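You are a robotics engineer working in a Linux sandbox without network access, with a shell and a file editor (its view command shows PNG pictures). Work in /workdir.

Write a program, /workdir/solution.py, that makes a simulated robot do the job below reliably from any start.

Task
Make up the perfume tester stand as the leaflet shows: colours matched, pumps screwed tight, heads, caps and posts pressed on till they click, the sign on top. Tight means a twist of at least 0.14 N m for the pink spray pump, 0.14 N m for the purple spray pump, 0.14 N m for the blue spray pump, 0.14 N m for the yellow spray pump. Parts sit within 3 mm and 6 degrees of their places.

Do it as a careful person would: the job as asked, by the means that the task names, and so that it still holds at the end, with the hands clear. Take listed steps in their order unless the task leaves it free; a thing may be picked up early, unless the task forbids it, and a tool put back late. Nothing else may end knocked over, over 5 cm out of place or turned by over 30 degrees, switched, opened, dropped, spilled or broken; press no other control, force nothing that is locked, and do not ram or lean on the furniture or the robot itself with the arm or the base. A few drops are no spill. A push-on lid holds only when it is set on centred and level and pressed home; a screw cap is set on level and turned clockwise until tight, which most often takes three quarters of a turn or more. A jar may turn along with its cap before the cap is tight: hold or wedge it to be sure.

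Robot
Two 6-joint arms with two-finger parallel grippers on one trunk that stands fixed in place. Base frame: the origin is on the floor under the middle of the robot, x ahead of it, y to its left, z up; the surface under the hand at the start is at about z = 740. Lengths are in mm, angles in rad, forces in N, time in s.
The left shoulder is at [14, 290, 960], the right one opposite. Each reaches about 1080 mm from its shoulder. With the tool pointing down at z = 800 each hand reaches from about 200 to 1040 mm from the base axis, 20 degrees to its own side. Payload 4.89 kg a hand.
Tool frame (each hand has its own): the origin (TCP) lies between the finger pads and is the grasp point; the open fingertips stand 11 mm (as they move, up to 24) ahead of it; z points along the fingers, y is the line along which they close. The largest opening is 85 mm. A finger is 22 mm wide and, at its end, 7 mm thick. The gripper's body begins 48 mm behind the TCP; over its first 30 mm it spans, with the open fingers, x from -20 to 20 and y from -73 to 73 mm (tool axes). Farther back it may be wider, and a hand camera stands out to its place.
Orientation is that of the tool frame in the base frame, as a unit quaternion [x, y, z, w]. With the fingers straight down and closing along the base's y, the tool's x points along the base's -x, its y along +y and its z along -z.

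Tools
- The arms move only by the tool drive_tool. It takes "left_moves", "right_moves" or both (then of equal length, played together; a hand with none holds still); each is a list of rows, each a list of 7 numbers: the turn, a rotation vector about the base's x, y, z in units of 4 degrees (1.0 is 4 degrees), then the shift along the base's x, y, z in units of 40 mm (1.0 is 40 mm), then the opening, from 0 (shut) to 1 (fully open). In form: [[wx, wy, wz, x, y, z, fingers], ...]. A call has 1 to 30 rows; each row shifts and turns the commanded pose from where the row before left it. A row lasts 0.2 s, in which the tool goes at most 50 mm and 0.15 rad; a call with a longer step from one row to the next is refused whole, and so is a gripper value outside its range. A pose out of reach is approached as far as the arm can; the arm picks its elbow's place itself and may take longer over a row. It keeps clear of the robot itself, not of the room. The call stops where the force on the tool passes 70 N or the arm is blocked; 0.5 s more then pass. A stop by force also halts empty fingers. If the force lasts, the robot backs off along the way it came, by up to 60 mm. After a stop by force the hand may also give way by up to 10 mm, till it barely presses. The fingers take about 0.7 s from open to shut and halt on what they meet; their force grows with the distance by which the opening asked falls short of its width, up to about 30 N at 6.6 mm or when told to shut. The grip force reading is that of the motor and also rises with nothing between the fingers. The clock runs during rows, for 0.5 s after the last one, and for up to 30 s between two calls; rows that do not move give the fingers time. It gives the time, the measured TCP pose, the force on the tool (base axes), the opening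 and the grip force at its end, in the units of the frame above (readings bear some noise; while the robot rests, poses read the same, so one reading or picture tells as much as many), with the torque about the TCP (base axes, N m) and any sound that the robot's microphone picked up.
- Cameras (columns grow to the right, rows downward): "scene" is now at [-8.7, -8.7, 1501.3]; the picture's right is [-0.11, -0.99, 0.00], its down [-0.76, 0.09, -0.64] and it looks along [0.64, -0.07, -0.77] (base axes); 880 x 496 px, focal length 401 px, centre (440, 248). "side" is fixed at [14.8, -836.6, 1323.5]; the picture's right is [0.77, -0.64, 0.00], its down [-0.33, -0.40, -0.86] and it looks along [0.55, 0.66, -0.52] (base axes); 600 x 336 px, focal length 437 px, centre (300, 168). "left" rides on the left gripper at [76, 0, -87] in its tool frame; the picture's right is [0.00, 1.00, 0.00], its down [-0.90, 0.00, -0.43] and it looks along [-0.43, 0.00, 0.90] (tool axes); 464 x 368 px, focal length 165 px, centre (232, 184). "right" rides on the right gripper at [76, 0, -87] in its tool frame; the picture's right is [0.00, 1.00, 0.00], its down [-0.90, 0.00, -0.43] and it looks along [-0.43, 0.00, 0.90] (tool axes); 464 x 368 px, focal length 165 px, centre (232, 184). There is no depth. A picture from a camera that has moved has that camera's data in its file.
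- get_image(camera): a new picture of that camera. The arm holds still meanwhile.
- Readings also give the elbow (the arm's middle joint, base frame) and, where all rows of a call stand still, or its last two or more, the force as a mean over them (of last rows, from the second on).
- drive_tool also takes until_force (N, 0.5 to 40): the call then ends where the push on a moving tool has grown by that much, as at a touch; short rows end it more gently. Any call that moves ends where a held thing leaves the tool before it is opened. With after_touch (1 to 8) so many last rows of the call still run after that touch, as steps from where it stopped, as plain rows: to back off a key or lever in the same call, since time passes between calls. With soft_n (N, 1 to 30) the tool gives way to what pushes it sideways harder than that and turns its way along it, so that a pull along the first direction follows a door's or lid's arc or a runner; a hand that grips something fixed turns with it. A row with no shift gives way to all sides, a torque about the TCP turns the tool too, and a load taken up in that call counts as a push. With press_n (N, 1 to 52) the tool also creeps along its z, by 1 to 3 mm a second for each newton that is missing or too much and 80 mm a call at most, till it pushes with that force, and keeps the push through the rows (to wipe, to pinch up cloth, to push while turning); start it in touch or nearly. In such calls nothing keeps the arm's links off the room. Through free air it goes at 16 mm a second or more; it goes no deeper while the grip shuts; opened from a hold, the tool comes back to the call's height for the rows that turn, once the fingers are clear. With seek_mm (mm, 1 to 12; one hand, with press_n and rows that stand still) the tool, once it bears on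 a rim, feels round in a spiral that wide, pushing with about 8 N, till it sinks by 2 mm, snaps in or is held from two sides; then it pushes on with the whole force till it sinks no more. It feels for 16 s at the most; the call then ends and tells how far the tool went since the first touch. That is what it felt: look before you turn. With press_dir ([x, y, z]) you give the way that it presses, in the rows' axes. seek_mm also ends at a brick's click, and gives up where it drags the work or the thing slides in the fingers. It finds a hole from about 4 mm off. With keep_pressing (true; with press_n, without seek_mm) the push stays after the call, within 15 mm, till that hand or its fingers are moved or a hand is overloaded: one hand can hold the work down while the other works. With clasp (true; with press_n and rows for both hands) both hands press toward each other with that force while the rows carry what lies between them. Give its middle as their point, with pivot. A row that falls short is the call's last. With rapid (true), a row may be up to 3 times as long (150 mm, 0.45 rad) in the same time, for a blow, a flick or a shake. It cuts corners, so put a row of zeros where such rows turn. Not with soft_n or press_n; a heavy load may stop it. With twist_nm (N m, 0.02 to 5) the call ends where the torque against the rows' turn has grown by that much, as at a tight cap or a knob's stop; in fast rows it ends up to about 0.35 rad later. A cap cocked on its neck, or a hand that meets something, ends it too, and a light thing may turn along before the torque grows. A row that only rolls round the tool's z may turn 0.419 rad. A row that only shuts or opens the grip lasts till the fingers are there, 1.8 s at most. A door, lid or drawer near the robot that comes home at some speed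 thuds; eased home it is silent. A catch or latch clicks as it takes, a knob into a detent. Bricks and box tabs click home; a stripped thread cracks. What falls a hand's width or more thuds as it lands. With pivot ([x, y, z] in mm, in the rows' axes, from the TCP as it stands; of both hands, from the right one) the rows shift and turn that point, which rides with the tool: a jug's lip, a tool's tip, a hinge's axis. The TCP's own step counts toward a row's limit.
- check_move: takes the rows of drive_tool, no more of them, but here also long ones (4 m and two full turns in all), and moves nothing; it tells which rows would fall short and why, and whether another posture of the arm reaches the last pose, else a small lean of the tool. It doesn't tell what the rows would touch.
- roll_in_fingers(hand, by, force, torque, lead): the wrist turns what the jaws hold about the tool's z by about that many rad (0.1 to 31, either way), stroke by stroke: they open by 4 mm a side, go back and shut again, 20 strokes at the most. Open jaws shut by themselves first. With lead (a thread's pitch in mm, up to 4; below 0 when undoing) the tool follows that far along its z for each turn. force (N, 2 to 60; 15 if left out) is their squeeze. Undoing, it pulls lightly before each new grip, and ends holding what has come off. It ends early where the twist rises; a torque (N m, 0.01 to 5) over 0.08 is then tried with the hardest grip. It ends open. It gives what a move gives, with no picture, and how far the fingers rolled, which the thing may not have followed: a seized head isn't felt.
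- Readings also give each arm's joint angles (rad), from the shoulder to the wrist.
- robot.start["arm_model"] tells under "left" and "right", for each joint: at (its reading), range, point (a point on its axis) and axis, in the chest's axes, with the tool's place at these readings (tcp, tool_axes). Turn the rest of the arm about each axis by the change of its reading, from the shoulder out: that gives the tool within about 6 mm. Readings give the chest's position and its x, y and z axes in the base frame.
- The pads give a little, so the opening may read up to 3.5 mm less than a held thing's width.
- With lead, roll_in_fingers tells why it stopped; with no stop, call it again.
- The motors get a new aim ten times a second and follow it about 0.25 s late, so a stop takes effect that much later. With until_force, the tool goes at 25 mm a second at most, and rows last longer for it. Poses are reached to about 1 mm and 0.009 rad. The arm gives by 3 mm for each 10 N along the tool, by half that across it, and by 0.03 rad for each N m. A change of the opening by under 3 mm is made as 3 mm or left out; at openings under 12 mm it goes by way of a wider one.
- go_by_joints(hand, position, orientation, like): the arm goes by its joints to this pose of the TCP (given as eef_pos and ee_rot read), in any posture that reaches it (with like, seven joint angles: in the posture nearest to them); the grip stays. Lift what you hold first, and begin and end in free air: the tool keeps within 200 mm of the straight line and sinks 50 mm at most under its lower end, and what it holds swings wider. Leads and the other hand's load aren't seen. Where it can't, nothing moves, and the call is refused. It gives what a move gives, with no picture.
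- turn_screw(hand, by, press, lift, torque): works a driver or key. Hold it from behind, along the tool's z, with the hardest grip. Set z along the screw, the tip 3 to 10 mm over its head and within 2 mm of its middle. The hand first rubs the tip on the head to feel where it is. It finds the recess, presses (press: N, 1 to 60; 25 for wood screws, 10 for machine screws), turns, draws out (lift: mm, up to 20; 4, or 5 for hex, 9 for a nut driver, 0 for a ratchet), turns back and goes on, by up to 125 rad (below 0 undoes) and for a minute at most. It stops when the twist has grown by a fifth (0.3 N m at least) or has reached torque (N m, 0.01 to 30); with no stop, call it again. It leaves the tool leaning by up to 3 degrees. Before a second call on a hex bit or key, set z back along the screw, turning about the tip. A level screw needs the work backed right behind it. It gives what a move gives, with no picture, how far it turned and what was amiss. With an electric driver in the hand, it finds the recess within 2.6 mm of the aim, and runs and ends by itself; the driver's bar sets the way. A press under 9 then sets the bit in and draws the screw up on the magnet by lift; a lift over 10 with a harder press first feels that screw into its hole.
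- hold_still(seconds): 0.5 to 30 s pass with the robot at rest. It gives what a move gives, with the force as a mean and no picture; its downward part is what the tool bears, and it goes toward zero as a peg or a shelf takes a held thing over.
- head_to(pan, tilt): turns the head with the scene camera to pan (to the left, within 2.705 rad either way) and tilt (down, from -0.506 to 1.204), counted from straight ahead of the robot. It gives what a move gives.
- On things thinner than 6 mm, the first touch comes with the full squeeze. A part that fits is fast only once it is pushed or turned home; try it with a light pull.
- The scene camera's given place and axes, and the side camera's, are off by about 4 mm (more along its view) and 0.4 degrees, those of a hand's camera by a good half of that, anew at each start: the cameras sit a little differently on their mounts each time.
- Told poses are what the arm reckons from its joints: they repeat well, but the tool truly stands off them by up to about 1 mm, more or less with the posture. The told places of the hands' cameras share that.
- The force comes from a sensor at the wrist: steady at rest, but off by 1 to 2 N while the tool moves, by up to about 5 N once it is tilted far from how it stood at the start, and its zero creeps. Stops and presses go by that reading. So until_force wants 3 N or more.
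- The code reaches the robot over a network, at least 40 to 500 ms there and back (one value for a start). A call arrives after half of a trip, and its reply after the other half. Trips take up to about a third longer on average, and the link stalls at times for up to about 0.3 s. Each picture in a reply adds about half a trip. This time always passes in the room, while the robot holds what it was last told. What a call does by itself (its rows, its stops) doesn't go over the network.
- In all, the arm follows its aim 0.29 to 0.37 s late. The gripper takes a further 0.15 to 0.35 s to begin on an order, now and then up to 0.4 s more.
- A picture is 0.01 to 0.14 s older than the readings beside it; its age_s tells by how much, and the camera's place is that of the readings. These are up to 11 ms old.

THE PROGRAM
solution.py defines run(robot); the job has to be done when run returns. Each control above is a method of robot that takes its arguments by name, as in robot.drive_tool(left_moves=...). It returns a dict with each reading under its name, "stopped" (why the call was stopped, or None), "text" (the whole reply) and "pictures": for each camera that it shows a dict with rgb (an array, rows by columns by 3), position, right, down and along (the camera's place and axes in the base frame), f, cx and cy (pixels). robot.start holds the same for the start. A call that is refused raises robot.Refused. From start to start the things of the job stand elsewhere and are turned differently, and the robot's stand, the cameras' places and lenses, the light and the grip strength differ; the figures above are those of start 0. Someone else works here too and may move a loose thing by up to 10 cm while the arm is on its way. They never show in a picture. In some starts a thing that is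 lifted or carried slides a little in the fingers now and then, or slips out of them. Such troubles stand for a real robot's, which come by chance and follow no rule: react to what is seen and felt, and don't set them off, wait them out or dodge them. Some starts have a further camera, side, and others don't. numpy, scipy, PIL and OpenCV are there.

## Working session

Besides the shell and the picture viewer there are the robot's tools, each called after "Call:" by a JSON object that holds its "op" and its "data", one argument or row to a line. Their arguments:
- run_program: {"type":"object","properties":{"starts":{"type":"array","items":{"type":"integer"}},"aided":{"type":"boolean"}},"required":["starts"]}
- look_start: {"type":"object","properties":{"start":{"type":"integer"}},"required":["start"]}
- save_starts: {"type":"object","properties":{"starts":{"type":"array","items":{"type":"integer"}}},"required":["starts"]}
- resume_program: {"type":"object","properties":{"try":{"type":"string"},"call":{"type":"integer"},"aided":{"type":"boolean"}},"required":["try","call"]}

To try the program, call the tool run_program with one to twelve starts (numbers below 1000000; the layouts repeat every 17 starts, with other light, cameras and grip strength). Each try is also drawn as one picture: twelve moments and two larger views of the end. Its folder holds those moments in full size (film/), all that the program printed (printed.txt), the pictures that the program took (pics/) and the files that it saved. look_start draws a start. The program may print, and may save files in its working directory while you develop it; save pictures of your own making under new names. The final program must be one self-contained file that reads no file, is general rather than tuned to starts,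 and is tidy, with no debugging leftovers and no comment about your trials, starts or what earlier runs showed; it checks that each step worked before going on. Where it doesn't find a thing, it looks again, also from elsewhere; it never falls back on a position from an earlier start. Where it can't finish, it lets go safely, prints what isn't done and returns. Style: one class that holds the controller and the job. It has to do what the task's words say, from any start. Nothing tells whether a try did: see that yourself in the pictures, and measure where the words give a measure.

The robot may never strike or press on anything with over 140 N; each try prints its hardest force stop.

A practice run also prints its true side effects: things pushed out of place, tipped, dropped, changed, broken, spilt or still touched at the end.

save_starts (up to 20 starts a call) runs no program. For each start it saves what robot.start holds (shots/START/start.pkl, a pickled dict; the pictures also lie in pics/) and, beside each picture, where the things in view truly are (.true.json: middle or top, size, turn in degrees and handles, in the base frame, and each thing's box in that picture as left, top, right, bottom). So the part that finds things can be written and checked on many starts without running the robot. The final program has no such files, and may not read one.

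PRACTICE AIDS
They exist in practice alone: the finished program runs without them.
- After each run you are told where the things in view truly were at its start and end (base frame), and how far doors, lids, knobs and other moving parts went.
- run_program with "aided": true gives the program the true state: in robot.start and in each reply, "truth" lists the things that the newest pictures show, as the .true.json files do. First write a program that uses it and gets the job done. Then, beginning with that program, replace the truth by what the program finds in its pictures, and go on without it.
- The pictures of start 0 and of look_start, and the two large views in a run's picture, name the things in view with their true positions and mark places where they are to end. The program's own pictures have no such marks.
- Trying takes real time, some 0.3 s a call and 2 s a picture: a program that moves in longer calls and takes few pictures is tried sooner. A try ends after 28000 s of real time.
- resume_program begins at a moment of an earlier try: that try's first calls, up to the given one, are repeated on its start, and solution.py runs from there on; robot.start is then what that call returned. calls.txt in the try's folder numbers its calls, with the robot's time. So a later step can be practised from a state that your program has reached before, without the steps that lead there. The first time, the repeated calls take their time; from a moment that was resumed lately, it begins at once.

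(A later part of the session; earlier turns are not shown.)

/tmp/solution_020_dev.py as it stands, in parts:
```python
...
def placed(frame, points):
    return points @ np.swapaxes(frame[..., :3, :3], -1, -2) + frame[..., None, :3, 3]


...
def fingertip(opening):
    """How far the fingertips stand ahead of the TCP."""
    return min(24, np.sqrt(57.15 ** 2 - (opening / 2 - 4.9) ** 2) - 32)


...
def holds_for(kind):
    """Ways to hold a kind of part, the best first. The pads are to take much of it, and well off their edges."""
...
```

```bash
cd /workdir; sed -n 270,290p src/c_job.py; cat build.py; ls dev; cat dev/inject.py; cat dev/simplan.py; cat dev/stress.py; cat dev/replay.py; cat dev/chk.py; cat lg.py; cat mont.py
```

```text
        held = [hand.held for hand in self.hands if hand.held and all(hand.held is not other for other in without)]
        for view in views:
            wipe(view)
            for thing in self.around(without) + held:
                draw(view, thing.shape, thing.frame)

    def rests(self, thing, upset):
        """The ways in which a thing may rest on the table. Unless it was upset, only the first is expected."""
        frames = np.array([pitched(angle) for angle in RESTS.get(thing.kind, [0])[:None if upset else 1]])
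        return nudged(frames, np.outer(TABLE - bottom_of(thing.shape, frames), UP))

    def upheld(self, thing, frames):
        """The poses, those over the stand raised on to its top."""
        if not (thing.upset and self.stand.known):
            return frames
        middles = placed(inv(self.stand.frame) @ frames, thing.shape.middle)[:, 0]
        levels = TABLE + 30 * (abs(middles[:, :2]) < (145, 66)).all(1)
        return nudged(frames, np.outer(levels - bottom_of(thing.shape, frames), UP))

    def berths(self, thing):
        """The poses that a thing would have in the holes of its holder."""
import sys
parts=[open('/workdir/src/a_geometry.py').read()]
for f in ('b_sight','c_job'): parts.append(open(f'/workdir/src/{f}.py').read().split('\n',1)[1])
if 'final' not in sys.argv:
    parts.append(open('/workdir/src/d_dev.py').read())
    for a in sys.argv[1:]: parts.append(open(a).read())
open('/workdir/solution.py','w').write('\n\n'.join(parts))
__pycache__
basic.py
chk.py
circles.py
clicks.py
crop.py
data.py
dims.py
exp.py
gaps.py
held.py
inject.py
layouts.py
mk2.py
mkstates.py
mock.py
plan2d.py
replay.py
rolls.py
rv.py
show.py
simplan.py
simway.py
slides.py
state0.pkl
state1.pkl
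state10.pkl
state11.pkl
state12.pkl
state13.pkl
state14.pkl
state15.pkl
state16.pkl
state2.pkl
state3.pkl
state4.pkl
state5.pkl
state6.pkl
state7.pkl
state8.pkl
state9.pkl
stress.py
sup.py
t1.py
t10.py
t11.py
t12.py
t13.py
t14.py
t15.py
t2.py
t3.py
t4.py
t5.py
t6.py
t7.py
t8.py
t9.py
taps.py
tr.py
vis.py
why.py
why2.py
_rng = np.random.default_rng()
_cross0, _drive3, _locate0 = Job.cross, Job.drive, Job.locate
_D = open('drops.txt', 'w')
def _note(*a):
    _log('DROP', *a); print(*a, file=_D, flush=True)
def _cross(self, hand, target):
    global CARRY
    CARRY = int(_rng.choice([11, 22]))
    return _cross0(self, hand, target)
def _drive4(self, hand, *T, **k):
    part = hand.held
    if not (part and len(T) > 3 and not getattr(part, 'dropped', 0)):
        return _drive3(self, hand, *T, **k)
    part.dropped = 1; _flush(self)
    P, F = [hand.aim] + list(T), [hand.aim]
    for A, B in zip(P, P[1:]):
        d, w = step_between(A, B); n = int(np.ceil(max(norm(d) / k['pace'], norm(w) / .14, 1e-3))); F += [nudged(A, d * u, w * u) for u in np.arange(1, n + 1) / n]
    at = int(_rng.integers(1, len(F) - 1)); F = F[:at + 4]; rows = []; wide = min(1, (self.width(hand) + 14) / 85)
    for i, (A, B) in enumerate(zip(F, F[1:])):
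        d, w = step_between(A, B); rows.append(np.r_[np.degrees(w) / 4, d / 40, wide * (i >= at)].tolist())
    while rows:
        n = len(rows) % 30 or 30
        self.reading = self.robot.drive_tool(**{hand.name + '_moves': rows[:n]}); rows = rows[n:]
    G = F[min(at + 1, len(F) - 1)] @ hand.load; part.fell = placed(G, part.shape.middle)[0]
    part.note = f"{part.name} pace {k['pace']} at {at} {part.fell.round()} low {bottom_of(part.shape, G) - TABLE:.0f} inland {self.inland(part.fell):.0f} up {G[2,2]:.2f}"
    hand.aim = self.tool(hand); self.put(part, hand.aim @ hand.load); self.lose(part); hand.held = None; hand.opening = round(wide * 85)
    raise RuntimeError('let go on purpose')
def _locate(self, thing):
    note = thing.__dict__.pop('note', None)
    try: _locate0(self, thing)
    except RuntimeError as e:
        _note(note or thing.name, 'NOT FOUND', e); thing.misses = getattr(thing, 'misses', 0) + 1
        if "isn't found" in str(e):
            order = list(SEATING)
            for t in self.undone():
                if t is thing or (t.colour and t.colour == thing.colour) or (thing.kind == 'post' and t.kind == 'sign'): t.done = True
            self.gone = getattr(self, 'gone', []) + [thing]
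        raise
    if note:
        m = placed(thing.frame, thing.shape.middle)[0]
        _note(note, '->', m.round(), 'moved', round(norm((m - thing.fell)[:2])), 'z', thing.frame[:3, 2].round(2), 'mounted' * thing.mounted)
_holder0 = Job.holder
Job.holder = lambda self, part: _holder0(self, part) or any(part is t for t in getattr(self, 'gone', []))
Job.cross, Job.drive, Job.locate = _cross, _drive4, _locate
import sys; sys.path[:0]=['/workdir/dev']
from replay import *
def state(s):
    job=newjob(f'start{s}'); d=pickle.load(open(f'/workdir/dev/state{s}.pkl','rb'))
    for t,(k,c,F,kn) in zip(job.things,d['things']): t.frame,t.known=F,kn
    job.pockets=d['pockets']; job.border=ConvexHull(job.cloud().data[1:,:2]).equations
    return job
def lean(p): T=p.hold.tool; return round(np.degrees(np.arctan2(-T[0,2],-T[2,2])))
def sim(s):
    job=state(s); out={}; t0=time.process_time()
    for t in job.undone():
        if not t.known: t.done=True; out.setdefault('unk',[]).append(t.name)
    job.travel=lambda h,T:None; job.look=lambda h:None; job.measure_load=lambda *a,**k:True; job.drive=lambda *a,**k:False
    while parts:=job.due():
        job.daring=min(p.tries for p in parts)/2
        part,plan=job.choose(parts); o=out.setdefault(part.kind[:2],[]); part.tries+=1
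        if not plan: o.append(f'NONE({part.name}{part.frame[:2,3].round()})'); part.done=True; continue
        h=plan.hand; h.held=plan.part; h.load=inv(plan.hold.tool); h.origin=plan.grasp@h.load; plan.part.known=False; h.opening=0
        for k in job.hands: k.parked=k is not h
        job.reading[h.name+'_gripper_width']=plan.hold.width-.9
        seat=job.goal_for(h,job.seat_of(part)) if plan.direct else None
        tag='' if seat is not None else 'R' if plan.part is part else f'M({plan.part.name})'
        o.append(f"{tag}{h.name[0]}{plan.cost:.0f}/{lean(plan)}"+('T' if plan.hold.width<5 else '')+(f'~{np.degrees(np.arcsin(plan.grasp[2,1])):.0f}' if abs(plan.grasp[2,1])>.1 else ''))
        if seat is None: job.set_down(h); o[-1]+='' if norm(plan.part.frame-h.origin)>1 else 'BACK'
        else: h.held=None; part.frame,part.mounted,part.known,part.done=job.seat_of(part),True,True,True
    return s,' | '.join(k+': '+' '.join(o) for k,o in out.items()),f'{time.process_time()-t0:.0f}s'
if __name__=='__main__':
    import multiprocessing as mp
    with mp.Pool(2) as p:
        for r in p.imap(sim,[int(a) for a in sys.argv[1:]] or range(13)): print(*r,flush=True)
"""share of random places near other things for which there is a plan"""
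import sys; sys.path[:0]=['/workdir/dev']
from simplan import *
def one(a):
    kind,seed,lo,hi=a; rng=np.random.default_rng(seed); job=state(seed%17)
    order=list(SEATING)
    for t in job.undone():
        if t.known and order.index(t.kind)<order.index(kind): t.frame,t.mounted,t.done=job.seat_of(t),True,True
    part=next(t for t in job.all_of(kind) if t.known); rests=job.rests(part,False)
    others=job.around([part]); trees=[cKDTree(placed(o.frame,o.shape.skin)[:,:2]) for o in others]
    while True:
        F=pose(rng.uniform((430,-620,0),(940,420,0)))@spun(rng.uniform(0,7))@rests[0]
        P=placed(F,part.shape.skin[::2]); gaps=[t.query(P[:,:2],distance_upper_bound=60)[0].min() for t in trees]; i=np.argmin(gaps)
        if lo<gaps[i]<hi and not any(within(placed(inv(o.frame),P*(1,1,0)+(0,0,745)),o.shape.bodies).any() for o in others): break
    part.frame=F; t0=time.process_time()
    p=job.choose([part])[1]
    return kind,seed,None if p is None else 'M' if p.part is not part else 'D' if p.direct else f'R{p.hold.width:.0f}',others[i].kind,round(gaps[i]),F[:2,3].round(),round(time.process_time()-t0,1)
if __name__=='__main__':
    import multiprocessing as mp, collections
    n,lo,hi=map(int,sys.argv[1:4])
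    with mp.Pool(2) as p:
        for kind in sys.argv[4:]:
            R=p.map(one,[(kind,s,lo,hi) for s in range(n)],1)
            print(kind,collections.Counter(r[2] for r in R),'t',max(r[-1] for r in R),[(r[1],*r[3:6]) for r in R if r[2] is None],flush=True)
import sys,pickle,re,time,glob,os; sys.path[:0]=['/workdir','/workdir/src','/workdir/dev']
from data import *
from c_job import *
import c_job
def raw(run,n): return pickle.load(open(f'/workdir/runs/{run}/v/{n:03d}.pkl','rb'))
def mk(job,d):
    rgb=cv2.imdecode(d['png'],1); hand=next((h for h in job.hands if h.name==d['hand']),None)
    v=Record(rgb=rgb,size=np.array(rgb.shape[1::-1]),told=d['told'],frame=d['told'],focal=d['focal'],centre=d['centre'],hand_depth=np.full(rgb.shape[:2],np.inf,'f4'),hand=hand,tool=d['tool'],d=Record(**d))
    wipe(v)
    if hand:
        job.align(v); draw(v,gripper(round(d['width'])),d['tool']); v.hand_depth=v.depth
    g=table_colour(v); G=job.greys.setdefault(d['hand'] or 'scene',[])
    if g is not None: G.append(g)
    sort_colours(v,np.median(G,0) if G else np.full(3,90.))
    return v
def newjob(run):
    s=int(run.split('start')[1]); f=f'/workdir/shots/{s}/start.pkl'
    return Job(Record(start=pickle.load(open(f if os.path.exists(f) else '/workdir/shots/0/start.pkl','rb')),Refused=KeyError))
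def groups(run):
    G=[[]]
    for l in open(f'/workdir/runs/{run}/log.txt'):
        m=re.search(r'look (\d+)',l)
        if m: G[-1].append(int(m[1]))
        elif re.search('search the (leaflet|stand)| calibrate ',l) and G[-1]:
            G.append([])
            if len(G)==5: break
    return G[:4]
def bearings(run,stop=False):
    job=newjob(run); G=groups(run); job.views=[]
    def nxt(*a):
        V=[mk(job,raw(run,n)) for n in G.pop(0)]; job.views+=V; return V
    job.park=lambda h:None; job.look=lambda h=None:nxt()[0]; job.survey=nxt; job.sweep=nxt
    if stop: job.spot_missing=lambda views,*a:setattr(job,'used',views)
    job.get_bearings(); return job
def truth_of(views):
    T={}
    for v in views:
        for t in v.d.truth or []:
            if key_of(t['name']): T.setdefault(key_of(t['name']),true_pose(t))
    return T
def report(job):
    T=truth_of(job.views); bad=[]; E=[]
    for t in job.things:
        if t.frame is None or not t.known: bad.append(t.name+' none'); continue
        if t.kind=='post':
            if abs(t.frame[2,3]-765.5)>2: bad.append(f'post {t.frame[:3,3].round()}')
        F=T.get((t.kind,t.colour))
        if F is None: continue
        e=norm(F[:3,3]-t.frame[:3,3]); a=np.degrees(np.arccos(np.clip(F[:3,2]@t.frame[:3,2],-1,1))); E.append(e)
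        if t.kind=='bottle': a=abs((np.degrees(np.arctan2(*(F[:3,:3].T@t.frame[:3,0])[1::-1]))+45)%90-45)
        if e>5 or a>10: bad.append(f'{t.name} {e:.0f}mm {a:.0f}d')
    return f'med {np.median(E):.1f} n={len(E)}',bad
RUNS=['008_start0']+[f'010_start{s}' for s in range(1,13)]
def one(run):
    t=time.process_time(); job=bearings(run); return run,*report(job),f'{time.process_time()-t:.0f}s'
if __name__=='__main__':
    import multiprocessing as mp
    with mp.Pool(2) as p:
        for r in p.imap(one,sys.argv[1:] or RUNS): print(*r,flush=True)
import sys; sys.path[:0]=['/workdir/dev']
from held import *
def setup(job,d):
    for t,(k,c,F,kn,m) in zip(job.things,d['things']): t.frame,t.known,t.mounted=F,kn,m
    for h in job.hands: h.held=None
    if d['hand']: job.reading[d['hand']+'_gripper_width']=d['width']
def go(run):
    job=newjob(run); out=[]; job.pockets=pickle.load(open(f"/workdir/dev/state{run.split('start')[1]}.pkl",'rb'))['pockets']
    def view(n):
        d=raw(run,n); setup(job,d); h=next(h for h in job.hands if h.name==d['hand'])
        h.sag=(d['frame']-d['told'])[2,3]*0; h.twist=inv(d['told'])@d['frame']
        return mk(job,d),d,h
    log=open(f'/workdir/runs/{run}/log.txt').read()
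    for g in grasps(run):
        v,d,h=view(g[0]); part=job.things[d['held']]; h.held=part; h.load=d['load']; part.frame=h.origin=d['tool']@h.load
        fits=[]; bf=job.best_fit
        job.best_fit=lambda *a:(fits.append((bf(*a),a[2][0][0])) or fits[-1][0])
        job.measure_load(h,v,False)
        for n in g[1:3]:
            v,d,h=view(n); h.held=part; part.frame=d['tool']@h.load
            try: job.measure_load(h,v)
            except RuntimeError: pass
        job.best_fit=bf
        out.append(('held',part.kind,run[9:],g[0],[round(f.support,2) for f,_ in fits],[round(norm((f.frame-F)[:3,3]),1) for f,F in fits]))
    for m in re.finditer(r'look (\d+)\n(?:(?!.*look ).*\n){0,5}?.* (inspect|sight_seat) (\w+) (\w+)',log):
        v,d,h=view(int(m[1])); part=job.thing(m[4],m[3]) if m[3]!='the' else None
        if part is None:
            if d['held']: continue
            part=min(job.all_of(m[4]),key=lambda t:norm((t.frame-d['tool'])[:2,3]))
        if d['held']: h.held=job.things[d['held']]
        job.compose([v],[job.stand]); ss=job.measure(job.stand,[v],(1.5,1.5,0,0,0,.005))
        kinds={"pump": ["bottle"], "head": ["pump"], "cap": ["pump", "head"]}.get(part.kind, []); below=[job.thing(k,part.colour) for k in kinds]; seat=job.seat_of(part)
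        job.compose([v],below); ch,bs=fit_body([v],below,(.6,.6,0,0,0,0),pose(seat[:3,3]))
        if d['held']: out.append(('seat',part.kind,run[9:],int(m[1]),round(ss,2),round(bs,2))); continue
        fits=[]; bf=job.best_fit; job.best_fit=lambda *a:(fits.append(bf(*a)) or fits[-1]); job.fit_on_seat(part,[v],ch@seat); job.best_fit=bf; f=fits[0]
        out.append(('insp',part.kind,run[9:],int(m[1]),round(ss,2),round(bs,2),round(f.support,2),round(f.merit,2),round((f.frame-seat)[2,3],1)))
    return out
if __name__=='__main__':
    import multiprocessing as mp
    with mp.Pool(2) as p: R=sum(p.map(go,RUNS[1:]),[])
    pickle.dump(R,open('/tmp/chk.pkl','wb'))
    for k in SEATING:
        H=[r for r in R if r[:2]==('held',k)]; print(k,'held n',len(H),'sup pct',np.percentile(sum([r[4] for r in H],[]),[0,5,25,50]))
        for r in H:
            if min(r[4])<.5 or max(r[5])>1.5: print('    ',r[2:])
        S=[r for r in R if r[:2]==('seat',k)]
        if S: print('  seat stand',np.percentile([r[4] for r in S],[0,5,50]),'below',np.percentile([r[5] for r in S],[0,5,10,50]),[r[2:] for r in S if 0<r[5]<.35][:8])
        I=[r for r in R if r[:2]==('insp',k)]; print('  insp n',len(I),'stand',np.percentile([r[4] for r in I],[0,5,50]),'below',np.percentile([r[5] for r in I],[0,5,50]),'sup',np.percentile([r[6] for r in I],[0,5,25,50]),'h',np.percentile([r[8] for r in I],[0,5,25,50,75,95,100]))
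        for r in I:
            if min(r[6:8])<.52: print('    ',r[2:])
import sys,re
# lg.py run from to [drop-regex]
run,a,b=sys.argv[1],int(sys.argv[2]),int(sys.argv[3]); drop=sys.argv[4] if len(sys.argv)>4 else '^$'; keep=sys.argv[5] if len(sys.argv)>5 else '.'
for l in open(f'/workdir/runs/{run}/log.txt'):
    m=re.match(r'\s*[\d.]+ #(\d+)\s+(.*)',l)
    if not m:
        print(l.rstrip()); continue
    if not a<=int(m[1])<=b: continue
    t=m[2]
    t=re.sub(r'"(left|right) joints allow[^"]*"(, )?','',t).replace(' []','')
    t=re.sub(r'stopped in row (\d+) \(\w+ hand\): the force on the tool changed by as much as was asked[^\'"]*',r'TOUCH\1',t)
    t=re.sub(r'z\[ ?-?0\. +-?0\. +-?1\. *\]','',t); t=re.sub(r' +',' ',t).replace('[ ','[').replace(' ]',']'); t=re.sub(r' \d+\.\ds$','',t)
    t=re.sub(r"'stops so far[^']*'(, )?",'',t).replace(' []','').replace("'s line, as far along as the tool got",'')
    t=t.replace("'until_force': ",'uf').replace('> drive','>'); t=re.sub(r' Tz -?0\.0\d?','',t); t=re.sub(r'(\d)\.(?=[ \]])',r'\1',t); t=re.sub(r'\[v\d+,v\d+,[^\]]*\]','[vs]',t)
    if re.search(drop,t) or not re.search(keep,t): continue
    print(m[1],t[:230])
import cv2, numpy as np, sys, os
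def mont(files,out,cols=3,scale=1.0,crop=None,rot=False):
    ims=[]
    for f in files:
        a=cv2.imread(f) if isinstance(f,str) else f
        if crop: a=a[crop[1]:crop[3],crop[0]:crop[2]]
        if rot: a=a[::-1,::-1]
        a=cv2.resize(a,None,fx=scale,fy=scale,interpolation=cv2.INTER_CUBIC)
        if isinstance(f,str): cv2.putText(a,os.path.basename(f)[:-4],(4,14),0,.5,(0,255,0),1)
        ims.append(a)
    H=max(a.shape[0] for a in ims); W=max(a.shape[1] for a in ims)
    ims=[np.pad(a,((0,H-a.shape[0]),(0,W-a.shape[1]),(0,0))) for a in ims]
    while len(ims)%cols: ims.append(np.zeros_like(ims[0]))
    cv2.imwrite(out,np.vstack([np.hstack(ims[i:i+cols]) for i in range(0,len(ims),cols)]))
```

View /workdir/view/a.png

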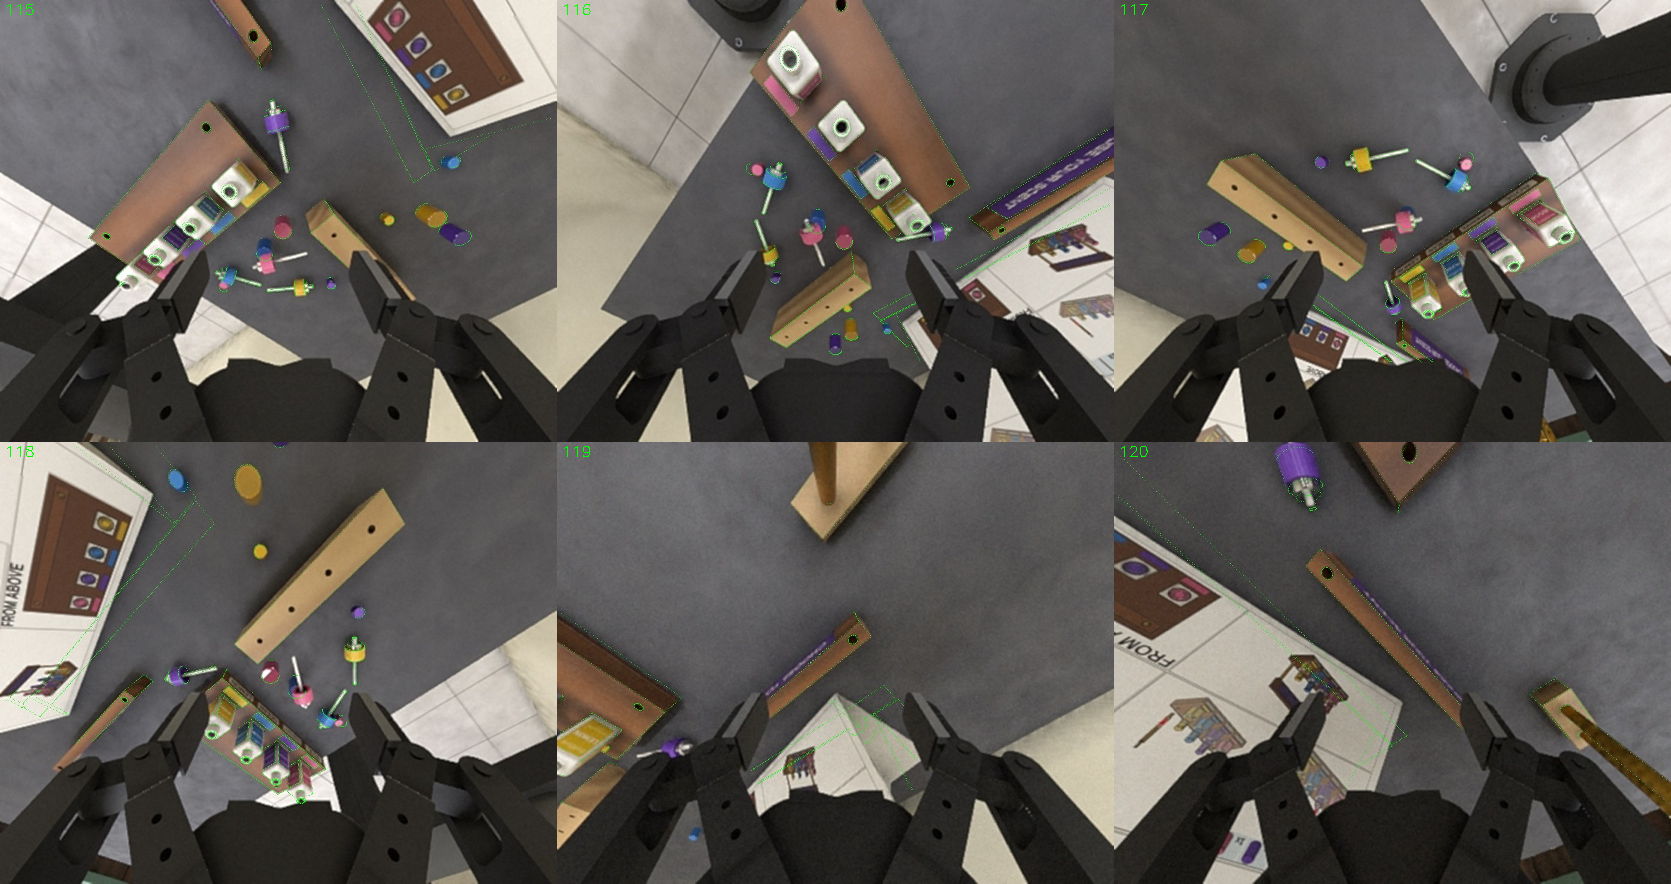

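```bash
cd /workdir; for d in runs/020_*; do echo == $d; cat $d/drops.txt | cut -c1-170; done
```

```text
== runs/020_start124
purple bottle pace 11 at 8 [570. 220. 837.] low 55 inland 118 up 1.00 -> [571. 214. 783.] moved 5 z [ 0. -0.  1.] 
blue bottle pace 22 at 10 [601. 297. 836.] low 54 inland 141 up 1.00 -> [564. 279. 758.] moved 41 z [-1.    0.05  0.  ] 
yellow bottle pace 11 at 93 [619. -85. 838.] low 55 inland 197 up 1.00 -> [620. -82. 813.] moved 4 z [-0. -0.  1.] 
pink bottle pace 11 at 24 [794. 257. 808.] low 25 inland 116 up 1.00 -> [790. 248. 783.] moved 9 z [ 0. -0.  1.] 
blue pump pace 22 at 30 [569. -34. 903.] low 118 inland 142 up 1.00 -> [590. -64. 783.] moved 37 z [0.9  0.43 0.07] 
pink pump pace 22 at 12 [ 530. -223.  809.] low 55 inland 96 up 0.28 -> [ 487. -178.  754.] moved 62 z [ 0.66 -0.75  0.06] 
yellow pump pace 22 at 20 [ 731. -165.  828.] low 51 inland 291 up 0.82 -> [ 849. -213.  753.] moved 127 z [-1.   -0.05  0.08] 
purple pump pace 11 at 53 [616. 108. 810.] low 55 inland 174 up 0.01 -> [683. 188. 754.] moved 104 z [-0.95 -0.29  0.06] 
== runs/020_start127
pink bottle pace 22 at 19 [640. 138. 849.] low 66 inland 111 up 1.00 -> [639. 138. 792.] moved 0 z [-0. -0.  1.] mounted
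purple bottle pace 22 at 6 [636. 259. 808.] low 25 inland 69 up 1.00 -> [626. 253. 783.] moved 12 z [ 0. -0.  1.] 
blue bottle pace 11 at 5 [546.  25. 838.] low 55 inland 59 up 1.00 -> [543.  24. 783.] moved 3 z [0. 0. 1.] 
yellow bottle pace 22 at 9 [706. 109. 838.] low 55 inland 184 up 1.00 -> [702.  99. 813.] moved 11 z [-0. -0.  1.] 
yellow pump pace 11 at 20 [ 564. -187.  824.] low 46 inland 89 up 0.85 -> [ 604. -138.  754.] moved 63 z [ 0.88 -0.48  0.06] 
blue pump pace 22 at 25 [566. -74. 871.] low 92 inland 87 up 0.86 -> [513. -42. 754.] moved 62 z [-0.23  0.97  0.06] 
pink pump pace 22 at 27 [621. 126. 902.] low 118 inland 98 up 0.99 NOT FOUND it isn't found
purple pump pace 11 at 5 [ 848. -156.  839.] low 84 inland 201 up 0.00 -> [ 879. -156.  754.] moved 30 z [-0.96  0.27  0.06] 
purple head pace 22 at 13 [556.  50. 836.] low 88 inland 61 up 1.00 -> [504.  91. 748.] moved 66 z [-0.14 -0.99 -0.  ] 
blue head pace 22 at 5 [ 860. -190.  773.] low 25 inland 173 up 1.00 -> [ 884. -194.  748.] moved 24 z [-0.8  0.6 -0. ] 
yellow head pace 11 at 31 [ 624. -121.  883.] low 134 inland 147 up 1.00 -> [ 623. -121.  748.] moved 1 z [-0. -0.  1.] 
== runs/020_start130
blue bottle pace 11 at 8 [570.  27. 838.] low 55 inland 75 up 1.00 -> [552.  79. 758.] moved 55 z [-0.3   0.95  0.  ] 
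pink bottle pace 11 at 60 [ 718. -173.  849.] low 66 inland 228 up 1.00 -> [ 719. -169.  813.] moved 5 z [0. 0. 1.] 
purple bottle pace 11 at 6 [604.  78. 844.] low 61 inland 84 up 1.00 -> [606.  76. 783.] moved 3 z [-0.  0.  1.] 
yellow bottle pace 11 at 30 [710.  44. 838.] low 55 inland 194 up 1.00 -> [709.  43. 813.] moved 2 z [0. 0. 1.] 
yellow pump pace 11 at 79 [678.  14. 903.] low 118 inland 179 up 1.00 -> [753.   4. 760.] moved 75 z [ 0.59  0.79 -0.19] 
purple pump pace 11 at 30 [ 734. -419.  842.] low 88 inland 135 up 0.05 -> [ 582. -517.  754.] moved 181 z [0.94 0.35 0.06] 
blue pump pace 22 at 24 [ 545. -133.  798.] low 44 inland 54 up 0.01 -> [ 570. -139.  754.] moved 26 z [ 0.96 -0.29  0.06] 
pink pump pace 22 at 26 [ 595. -236.  810.] low 55 inland 107 up -0.01 -> [ 560. -253.  754.] moved 39 z [0.41 0.91 0.06] 
pink head pace 11 at 5 [ 542. -298.  796.] low 48 inland 54 up 1.00 -> [ 541. -296.  748.] moved 2 z [ 0. -0.  1.] 
purple head pace 11 at 21 [ 623. -177.  818.] low 70 inland 133 up 1.00 -> [ 614. -175.  748.] moved 9 z [-1.    0.09 -0.  ] 
blue head pace 22 at 30 [669. -86. 887.] low 139 inland 177 up 1.00 -> [675. -78. 778.] moved 9 z [-0. -0.  1.] 
yellow head pace 22 at 4 [ 548. -121.  782.] low 34 inland 57 up 1.00 -> [ 587. -128.  748.] moved 40 z [ 0.46  0.89 -0.  ] 
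== runs/020_start167
pink bottle pace 11 at 26 [548. -74. 838.] low 55 inland 75 up 1.00 -> [550. -71. 813.] moved 4 z [0. 0. 1.] 
yellow bottle pace 22 at 11 [664. -18. 838.] low 55 inland 176 up 1.00 -> [585.  24. 758.] moved 90 z [-0.91  0.41 -0.  ] 
blue bottle pace 22 at 5 [731.  19. 808.] low 25 inland 219 up 1.00 -> [726.  32. 783.] moved 15 z [ 0. -0.  1.] 
purple bottle pace 11 at 7 [633. 179. 808.] low 25 inland 59 up 1.00 -> [637. 174. 783.] moved 6 z [-0. -0.  1.] 
yellow pump pace 11 at 11 [ 614. -431.  788.] low 32 inland 62 up 0.31 -> [ 617. -346.  754.] moved 86 z [ 0.83 -0.55  0.06] 
blue pump pace 11 at 35 [ 631. -181.  889.] low 106 inland 161 up 0.97 -> [ 566. -260.  754.] moved 102 z [-0.32  0.94  0.06] 
pink pump pace 22 at 13 [ 714. -238.  837.] low 78 inland 239 up 0.40 NOT FOUND it isn't found
purple pump pace 11 at 27 [ 703. -186.  884.] low 117 inland 233 up 0.57 -> [ 666. -233.  761.] moved 59 z [ 0.61 -0.75 -0.25] 
yellow head pace 22 at 3 [ 836. -328.  805.] low 57 inland 145 up 1.00 -> [ 832. -385.  749.] moved 58 z [0.27 0.96 0.07] 
purple head pace 22 at 9 [ 652. -378.  805.] low 57 inland 111 up 1.00 -> [ 648. -365.  748.] moved 14 z [0.87 0.49 0.  ] 
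blue head pace 11 at 11 [ 922. -328.  819.] low 71 inland 99 up 1.00 -> [ 638. -247.  748.] moved 295 z [-0.  0.  1.] 
blue head NOT FOUND it isn't found
```

```bash
cd /workdir; export OMP_NUM_THREADS=1 OPENBLAS_NUM_THREADS=1; cat > /tmp/h.py <<'E'
import sys; sys.path[:0]=['/workdir/dev']
from simplan import *
for k in ('head','cap'):
    print(k)
    for h in holds_for(k):
        T=h.tool; tip=fingertip(h.width); c=placed(T,np.array([[-11,0,tip],[11,0,tip]]))
        print('  ',round(np.degrees(np.arctan2(-T[0,2],-T[2,2]))),round(h.cost,1),c[:,[0,2]].round(1).tolist())
E
python /tmp/h.py
```

```text
head
   0 2.8 [[11.0, 3.1], [-11.0, 3.1]]
   -15 4.9 [[13.0, 8.9], [-8.3, 3.2]]
   15 4.9 [[8.3, 3.2], [-13.0, 8.9]]
   -15 4.9 [[12.2, 8.7], [-9.1, 3.0]]
   15 4.9 [[9.1, 3.0], [-12.2, 8.7]]
   -15 5.2 [[11.4, 9.0], [-9.8, 3.3]]
   15 5.2 [[9.8, 3.3], [-11.4, 9.0]]
   -15 5.3 [[10.6, 8.9], [-10.6, 3.2]]
   15 5.3 [[10.6, 3.2], [-10.6, 8.9]]
   -15 5.4 [[9.8, 8.7], [-11.4, 3.1]]
   15 5.4 [[11.4, 3.1], [-9.8, 8.7]]
   -30 7.5 [[12.5, 14.1], [-6.5, 3.1]]
   -75 8.5 [[11.5, 24.3], [5.8, 3.0]]
   75 8.5 [[-5.8, 3.0], [-11.5, 24.3]]
   -30 8.7 [[11.0, 14.1], [-8.0, 3.1]]
   90 8.9 [[-12.0, 3.3], [-12.0, 25.3]]
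   -90 8.9 [[12.0, 25.3], [12.0, 3.3]]
   -90 8.9 [[9.0, 25.3], [9.0, 3.3]]
   90 8.9 [[-9.0, 3.3], [-9.0, 25.3]]
   -60 9.2 [[10.7, 22.1], [-0.3, 3.0]]
   -105 9.2 [[8.7, 23.2], [14.4, 2.0]]
   -105 9.2 [[5.8, 22.5], [11.5, 1.2]]
   105 9.2 [[-14.4, 2.0], [-8.7, 23.2]]
   105 9.2 [[-11.5, 1.2], [-5.8, 22.5]]
   -75 9.2 [[8.6, 24.6], [2.9, 3.4]]
   75 9.2 [[-2.9, 3.4], [-8.6, 24.6]]
   -45 9.4 [[12.0, 18.7], [-3.5, 3.1]]
   -90 9.5 [[6.0, 25.3], [6.0, 3.3]]
   90 9.5 [[-6.0, 3.3], [-6.0, 25.3]]
   -105 9.7 [[2.9, 21.7], [8.6, 0.4]]
   105 9.7 [[-8.6, 0.4], [-2.9, 21.7]]
   -120 10.1 [[4.9, 25.0], [15.9, 6.0]]
   120 10.1 [[-15.9, 6.0], [-4.9, 25.0]]
   -120 10.1 [[2.3, 23.5], [13.3, 4.5]]
   120 10.1 [[-13.3, 4.5], [-2.3, 23.5]]
   -30 10.3 [[9.5, 14.1], [-9.5, 3.1]]
   30 10.5 [[6.5, 3.1], [-12.5, 14.1]]
   120 10.7 [[-10.7, 4.7], [0.3, 23.8]]
   -120 10.7 [[-0.3, 23.8], [10.7, 4.7]]
   -135 11.0 [[0.7, 25.8], [16.3, 10.2]]
   135 11.0 [[-16.3, 10.2], [-0.7, 25.8]]
   -135 11.1 [[-1.4, 24.9], [14.1, 9.4]]
   135 11.1 [[-14.1, 9.4], [1.4, 24.9]]
   -135 11.5 [[-3.5, 25.0], [12.0, 9.4]]
   135 11.5 [[-12.0, 9.4], [3.5, 25.0]]
   -105 11.6 [[0.1, 23.5], [5.7, 2.3]]
   105 11.6 [[-5.7, 2.3], [-0.1, 23.5]]
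   30 11.7 [[8.0, 3.1], [-11.0, 14.1]]
   -90 12.0 [[3.0, 25.3], [3.0, 3.3]]
   90 12.0 [[-3.0, 3.3], [-3.0, 25.3]]
   120 12.1 [[-8.1, 5.4], [2.9, 24.4]]
   -120 12.1 [[-2.9, 24.4], [8.1, 5.4]]
   60 12.2 [[0.3, 3.0], [-10.7, 22.1]]
   -135 12.3 [[-5.7, 25.0], [9.9, 9.5]]
   135 12.3 [[-9.9, 9.5], [5.7, 25.0]]
   45 12.4 [[3.5, 3.1], [-12.0, 18.7]]
   -30 12.6 [[8.0, 14.1], [-11.0, 3.1]]
   30 13.3 [[9.5, 3.1], [-9.5, 14.1]]
   -45 13.4 [[9.9, 18.6], [-5.7, 3.1]]
   -135 14.1 [[-7.8, 23.8], [7.8, 8.2]]
   135 14.1 [[-7.8, 8.2], [7.8, 23.8]]
   -75 14.3 [[5.7, 24.5], [0.1, 3.3]]
   75 14.3 [[-0.1, 3.3], [-5.7, 24.5]]
   30 15.6 [[11.0, 3.1], [-8.0, 14.1]]
   120 16.1 [[-5.5, 6.0], [5.5, 25.1]]
   -120 16.1 [[-5.5, 25.5], [5.5, 6.5]]
   45 16.4 [[5.7, 3.1], [-9.9, 18.6]]
   -60 17.1 [[8.1, 22.3], [-2.9, 3.2]]
   -135 19.0 [[-9.9, 21.7], [5.7, 6.1]]
   135 19.0 [[-5.7, 6.1], [9.9, 21.7]]
   60 20.1 [[2.9, 3.2], [-8.1, 22.3]]
   -105 22.6 [[-2.8, 26.2], [2.8, 4.9]]
   105 22.6 [[-2.8, 4.5], [2.8, 25.8]]
cap
   0 1.5 [[11.0, 11.6], [-11.0, 11.6]]
   15 2.7 [[7.5, 11.3], [-13.7, 17.0]]
   -15 2.7 [[13.7, 17.0], [-7.5, 11.3]]
   -15 2.8 [[13.0, 17.1], [-8.3, 11.4]]
   15 2.8 [[8.3, 11.4], [-13.0, 17.1]]
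   -15 2.8 [[12.2, 17.2], [-9.1, 11.5]]
   15 2.8 [[9.1, 11.5], [-12.2, 17.2]]
   -15 2.9 [[11.4, 17.2], [-9.8, 11.6]]
   15 2.9 [[9.8, 11.6], [-11.4, 17.2]]
   15 3.0 [[10.6, 11.7], [-10.6, 17.3]]
   -15 3.0 [[10.6, 17.3], [-10.6, 11.7]]
   15 3.1 [[11.4, 11.1], [-9.8, 16.7]]
   -15 3.1 [[9.8, 16.7], [-11.4, 11.1]]
   -30 3.8 [[15.5, 22.2], [-3.5, 11.2]]
   -30 3.9 [[14.0, 22.0], [-5.0, 11.0]]
   -30 4.2 [[12.5, 22.5], [-6.5, 11.5]]
   -30 4.5 [[11.0, 22.3], [-8.0, 11.3]]
   -45 4.8 [[16.3, 27.1], [0.7, 11.5]]
   -45 4.9 [[14.1, 27.1], [-1.4, 11.6]]
   -30 5.1 [[9.5, 22.1], [-9.5, 11.1]]
   -45 5.4 [[12.0, 27.1], [-3.5, 11.6]]
   -60 5.8 [[13.3, 30.7], [2.3, 11.7]]
   -60 6.0 [[15.9, 30.6], [4.9, 11.6]]
   -30 6.1 [[8.0, 22.6], [-11.0, 11.6]]
   -60 6.3 [[10.7, 30.1], [-0.3, 11.1]]
   -45 6.4 [[9.9, 27.2], [-5.7, 11.6]]
   30 6.8 [[3.5, 11.2], [-15.5, 22.2]]
   -75 6.9 [[11.5, 32.6], [5.8, 11.3]]
   75 6.9 [[-5.8, 11.3], [-11.5, 32.6]]
   30 6.9 [[5.0, 11.0], [-14.0, 22.0]]
   -75 6.9 [[14.4, 32.5], [8.7, 11.3]]
   75 6.9 [[-8.7, 11.3], [-14.4, 32.5]]
   30 7.2 [[6.5, 11.5], [-12.5, 22.5]]
   -75 7.2 [[8.6, 32.7], [2.9, 11.4]]
   75 7.2 [[-2.9, 11.4], [-8.6, 32.7]]
   30 7.5 [[8.0, 11.3], [-11.0, 22.3]]
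   45 7.8 [[-0.7, 11.5], [-16.3, 27.1]]
   -90 7.9 [[12.0, 33.2], [12.0, 11.2]]
   -90 7.9 [[9.0, 33.2], [9.0, 11.2]]
   90 7.9 [[-12.0, 11.2], [-12.0, 33.2]]
   90 7.9 [[-9.0, 11.2], [-9.0, 33.2]]
   45 7.9 [[1.4, 11.6], [-14.1, 27.1]]
   -60 7.9 [[8.1, 30.2], [-2.9, 11.2]]
   30 8.1 [[9.5, 11.1], [-9.5, 22.1]]
   -45 8.1 [[7.8, 27.2], [-7.8, 11.6]]
   -90 8.2 [[6.0, 33.2], [6.0, 11.2]]
   90 8.2 [[-6.0, 11.2], [-6.0, 33.2]]
   45 8.4 [[3.5, 11.6], [-12.0, 27.1]]
   105 8.8 [[-11.5, 13.2], [-5.8, 34.5]]
   -105 8.8 [[8.7, 35.2], [14.4, 14.0]]
   -105 8.8 [[5.8, 34.5], [11.5, 13.2]]
   105 8.8 [[-14.4, 14.0], [-8.7, 35.2]]
   60 8.8 [[-2.3, 11.7], [-13.3, 30.7]]
   60 9.0 [[-4.9, 11.6], [-15.9, 30.6]]
   -75 9.0 [[5.7, 32.7], [0.1, 11.5]]
   75 9.0 [[-0.1, 11.5], [-5.7, 32.7]]
   30 9.1 [[11.0, 11.6], [-8.0, 22.6]]
   -105 9.1 [[2.9, 33.7], [8.6, 12.4]]
   105 9.1 [[-8.6, 12.4], [-2.9, 33.7]]
   60 9.3 [[0.3, 11.1], [-10.7, 30.1]]
   45 9.4 [[5.7, 11.6], [-9.9, 27.2]]
   -120 9.6 [[4.9, 37.0], [15.9, 18.0]]
   120 9.6 [[-15.9, 18.0], [-4.9, 37.0]]
   -90 9.6 [[3.0, 33.2], [3.0, 11.2]]
   90 9.6 [[-3.0, 11.2], [-3.0, 33.2]]
   -120 9.7 [[2.3, 35.5], [13.3, 16.5]]
   120 9.7 [[-13.3, 16.5], [-2.3, 35.5]]
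   120 10.2 [[-10.7, 15.7], [0.3, 34.7]]
   -120 10.2 [[-0.3, 34.7], [10.7, 15.7]]
   -135 10.4 [[0.7, 37.8], [16.3, 22.2]]
   135 10.4 [[-16.3, 22.2], [-0.7, 37.8]]
   -135 10.6 [[-1.4, 37.0], [14.1, 21.5]]
   135 10.6 [[-14.1, 21.5], [1.4, 37.0]]
   -105 10.8 [[0.1, 32.9], [5.7, 11.7]]
   105 10.8 [[-5.7, 11.7], [-0.1, 32.9]]
   60 10.9 [[2.9, 11.2], [-8.1, 30.2]]
   -135 11.0 [[-3.5, 37.0], [12.0, 21.5]]
   135 11.0 [[-12.0, 21.5], [3.5, 37.0]]
   45 11.1 [[7.8, 11.6], [-7.8, 27.2]]
   120 11.7 [[-8.1, 16.3], [2.9, 35.3]]
   -120 11.7 [[-2.9, 34.6], [8.1, 15.6]]
   -135 12.0 [[-5.7, 36.3], [9.9, 20.7]]
   135 12.0 [[-9.9, 21.4], [5.7, 37.0]]
   -45 12.2 [[5.7, 27.2], [-9.9, 11.6]]
   -60 12.3 [[5.5, 30.3], [-5.5, 11.3]]
   -135 13.8 [[-7.8, 34.2], [7.8, 18.6]]
   135 13.8 [[-7.8, 20.7], [7.8, 36.3]]
   45 15.2 [[9.9, 11.6], [-5.7, 27.2]]
   60 15.3 [[5.5, 11.3], [-5.5, 30.3]]
   120 16.1 [[-5.5, 15.5], [5.5, 34.5]]
   -120 16.1 [[-5.5, 36.6], [5.5, 17.6]]
   -135 18.1 [[-9.9, 33.5], [5.7, 17.9]]
   135 18.1 [[-5.7, 17.9], [9.9, 33.5]]
   -75 21.5 [[2.8, 32.8], [-2.8, 11.6]]
   75 21.5 [[2.8, 11.6], [-2.8, 32.8]]
   -105 22.6 [[-2.8, 39.8], [2.8, 18.6]]
   105 22.6 [[-2.8, 14.4], [2.8, 35.6]]
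```

```bash
cd /workdir; cat runs/01[0-7]_*/log.txt runs/020_*/log.txt 2>/dev/null | grep -a ' advance ' | grep -av RELAY | sed -n 's/.*plan(\w* \(\w*\) \w* cost=[0-9.]* w=\([0-9.]*\) lean=\(-*[0-9]*\).*/\1 \2 \3/p' | sort | uniq -c | awk '{printf "%s:%s/%s/%s  ", $1,$2,$3,$4}'; echo; for r in 127 130 167; do echo == $r; python lg.py 020_start$r 0 99999 '^$' 'advance .* head|!! (insert|fetch|set_down)' | cut -c1-150 | tail -22; done
```

```text
132:bottle/36/-0  11:bottle/36/-15  2:bottle/36/-30  2:bottle/36/-45  4:bottle/36/15  86:cap/27.4/-0  2:cap/27.4/-15  6:cap/27.4/15  103:head/15.8/-0  6:head/15.8/-15  2:head/15.8/-30  1:head/15.8/-60  2:head/15.8/15  1:head/15.8/75  2:head/15.8/90  1:post/14/90  39:post/7.9/-0  8:post/7.9/-15  1:post/7.9/-30  83:pump/29.4/-45  59:pump/29.4/-60  12:pump/29.4/-75  2:pump/29.4/75  1:pump/29.4/90  20:sign/18/-0  2:sign/18/-15  1:sign/18/-30  
== 127
572 advance yellow head None
590 advance purple head plan(purple head left RELAY cost=15.7 w=15.8 lean=90 at=[503.31 84.34 768.67]y81.9)
610 advance blue head plan(blue head right RELAY cost=16.7 w=15.8 lean=90 at=[878.59 -189.79 768.67]y-37.2)
631 advance blue head plan(blue head right RELAY cost=16.3 w=15.8 lean=-90 at=[612.92 -228.31 768.67]y45.1)
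649 advance purple head plan(purple head left RELAY cost=17.3 w=15.8 lean=-90 at=[634.04 295.88 768.67]y25.4)
655 !! fetch RuntimeError('it has moved')
656 advance purple head None
674 advance blue head plan(blue head right RELAY cost=18.3 w=15.8 lean=90 at=[811.67 -73.35 768.67]y-24.9)
694 advance blue head plan(blue head right RELAY cost=17.9 w=15.8 lean=90 at=[541.86 -261.65 768.67]y-11.0)
712 advance blue head plan(blue head right RELAY cost=19.0 w=15.8 lean=90 at=[628.24 -205.61 768.67]y-66.2)
724 !! set_down RuntimeError('stopped in row 6 (right hand): the held thing left the tool; the commanded pose is now the measured one')
727 advance blue head None
744 advance blue head plan(blue head right cost=11.4 w=15.8 lean=-0 at=[678.13 -239.83 767.28]y25.8)
772 advance yellow head plan(yellow head right cost=22.6 w=15.8 lean=-30 at=[620.23 -134.26 769.57]z[0.09 0.49 -0.87]y79.3)
798 advance purple head plan(purple head left RELAY cost=25.1 w=15.8 lean=90 at=[704.01 301.08 768.67]y18.5)
817 advance purple head plan(purple head left RELAY cost=21.8 w=15.8 lean=90 at=[633.54 282 768.67]y-17.4)
835 advance purple head plan(purple head left RELAY cost=20.7 w=15.8 lean=90 at=[766.96 234.2 768.67]y28.5)
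853 advance purple head plan(purple head left RELAY cost=24.6 w=15.8 lean=90 at=[611.08 274.62 768.67]y58.7)
872 advance purple head plan(purple head right RELAY cost=28.4 w=15.8 lean=-90 at=[785.4 -69.62 768.67]y127.3)
892 advance purple head plan(purple head right RELAY cost=25.7 w=15.8 lean=-90 at=[567.2 -380.33 768.67]y-137.3)
911 advance purple head plan(purple head left RELAY cost=29.6 w=15.8 lean=-90 at=[530.17 -290.7 768.67]y160.9)
925 !! set_down RuntimeError('stopped in row 15 (left hand): the held thing left the tool; the commanded pose is now the measured one')
== 130
727 advance blue head plan(blue head right cost=20.7 w=15.8 lean=-60 at=[662.63 -88.08 794.72]z[0.67 0.55 -0.5]y39.3)
755 advance yellow head plan(yellow head right RELAY cost=26.6 w=15.8 lean=-120 at=[585.58 -132.02 768.46]z[0.23 0.44 -0.87]y62.5)
773 advance yellow head plan(yellow head left RELAY cost=16.3 w=15.8 lean=-90 at=[652.66 136.14 768.67]y40.8)
779 !! fetch RuntimeError('it has moved')
780 advance yellow head None
797 advance yellow head plan(yellow head right RELAY cost=20.8 w=15.8 lean=90 at=[713.13 106.02 769.94]z[0.04 -0.03 -1]y141.4)
816 advance yellow head plan(yellow head right RELAY cost=19.8 w=15.8 lean=-90 at=[659.26 135.32 768.67]y8.1)
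834 advance yellow head plan(yellow head left RELAY cost=20.9 w=15.8 lean=90 at=[662.65 182.27 768.67]y-70.3)
853 advance yellow head plan(yellow head left RELAY cost=20.8 w=15.8 lean=-90 at=[521.81 42.38 768.67]y36.4)
871 advance yellow head plan(yellow head left RELAY cost=21.5 w=15.8 lean=90 at=[551.83 108.61 768.67]y51.1)
889 advance yellow head plan(yellow head left RELAY cost=23.2 w=15.8 lean=90 at=[666.85 228.71 768.67]y-99.5)
907 advance yellow head plan(yellow head left RELAY cost=24.1 w=15.8 lean=90 at=[634.58 154.84 768.67]y4.7)
925 advance purple head None
926 advance purple head None
927 advance purple head None
928 advance purple head None
929 advance purple head None
930 advance purple head None
931 advance purple head None
932 advance purple head None
933 advance purple head None
934 advance purple head None
== 167
739 advance purple head plan(purple head right cost=20.4 w=15.8 lean=90 at=[653.31 -361.79 768.67]y-150.5)
755 !! insert RuntimeError("the stand isn't where it was")
756 advance purple head None
765 advance purple head None
767 !! insert RuntimeError("the stand isn't where it was")
768 advance purple head None
777 advance purple head None
784 advance purple head plan(purple head right cost=24.1 w=15.8 lean=90 at=[617.52 102.09 768.67]y127.3)
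797 !! insert RuntimeError("the stand isn't where it was")
798 advance purple head None
807 advance purple head None
809 !! insert RuntimeError("the stand isn't where it was")
810 advance purple head None
819 advance blue head None
827 advance yellow head plan(yellow head right cost=27.1 w=15.8 lean=75 at=[834.77 -375.14 769.96]z[-0.06 -0.18 -0.98]y-105.7)
852 advance blue head plan(blue cap right RELAY cost=4.8 w=27.4 lean=-0 at=[655.59 -233.72 775.75]y67.0)
854 !! fetch RuntimeError('it has moved')
855 advance blue head plan(blue cap right RELAY cost=5.5 w=27.4 lean=-0 at=[646.39 -243.06 775.75]y71.9)
867 !! set_down RuntimeError('let go on purpose')
868 advance blue head plan(blue head right cost=13.1 w=15.8 lean=15 at=[645.88 -246.66 768.5]z[-0.01 -0.16 -0.99]y97.3)
870 !! fetch RuntimeError('it has moved')
871 advance blue head None
```

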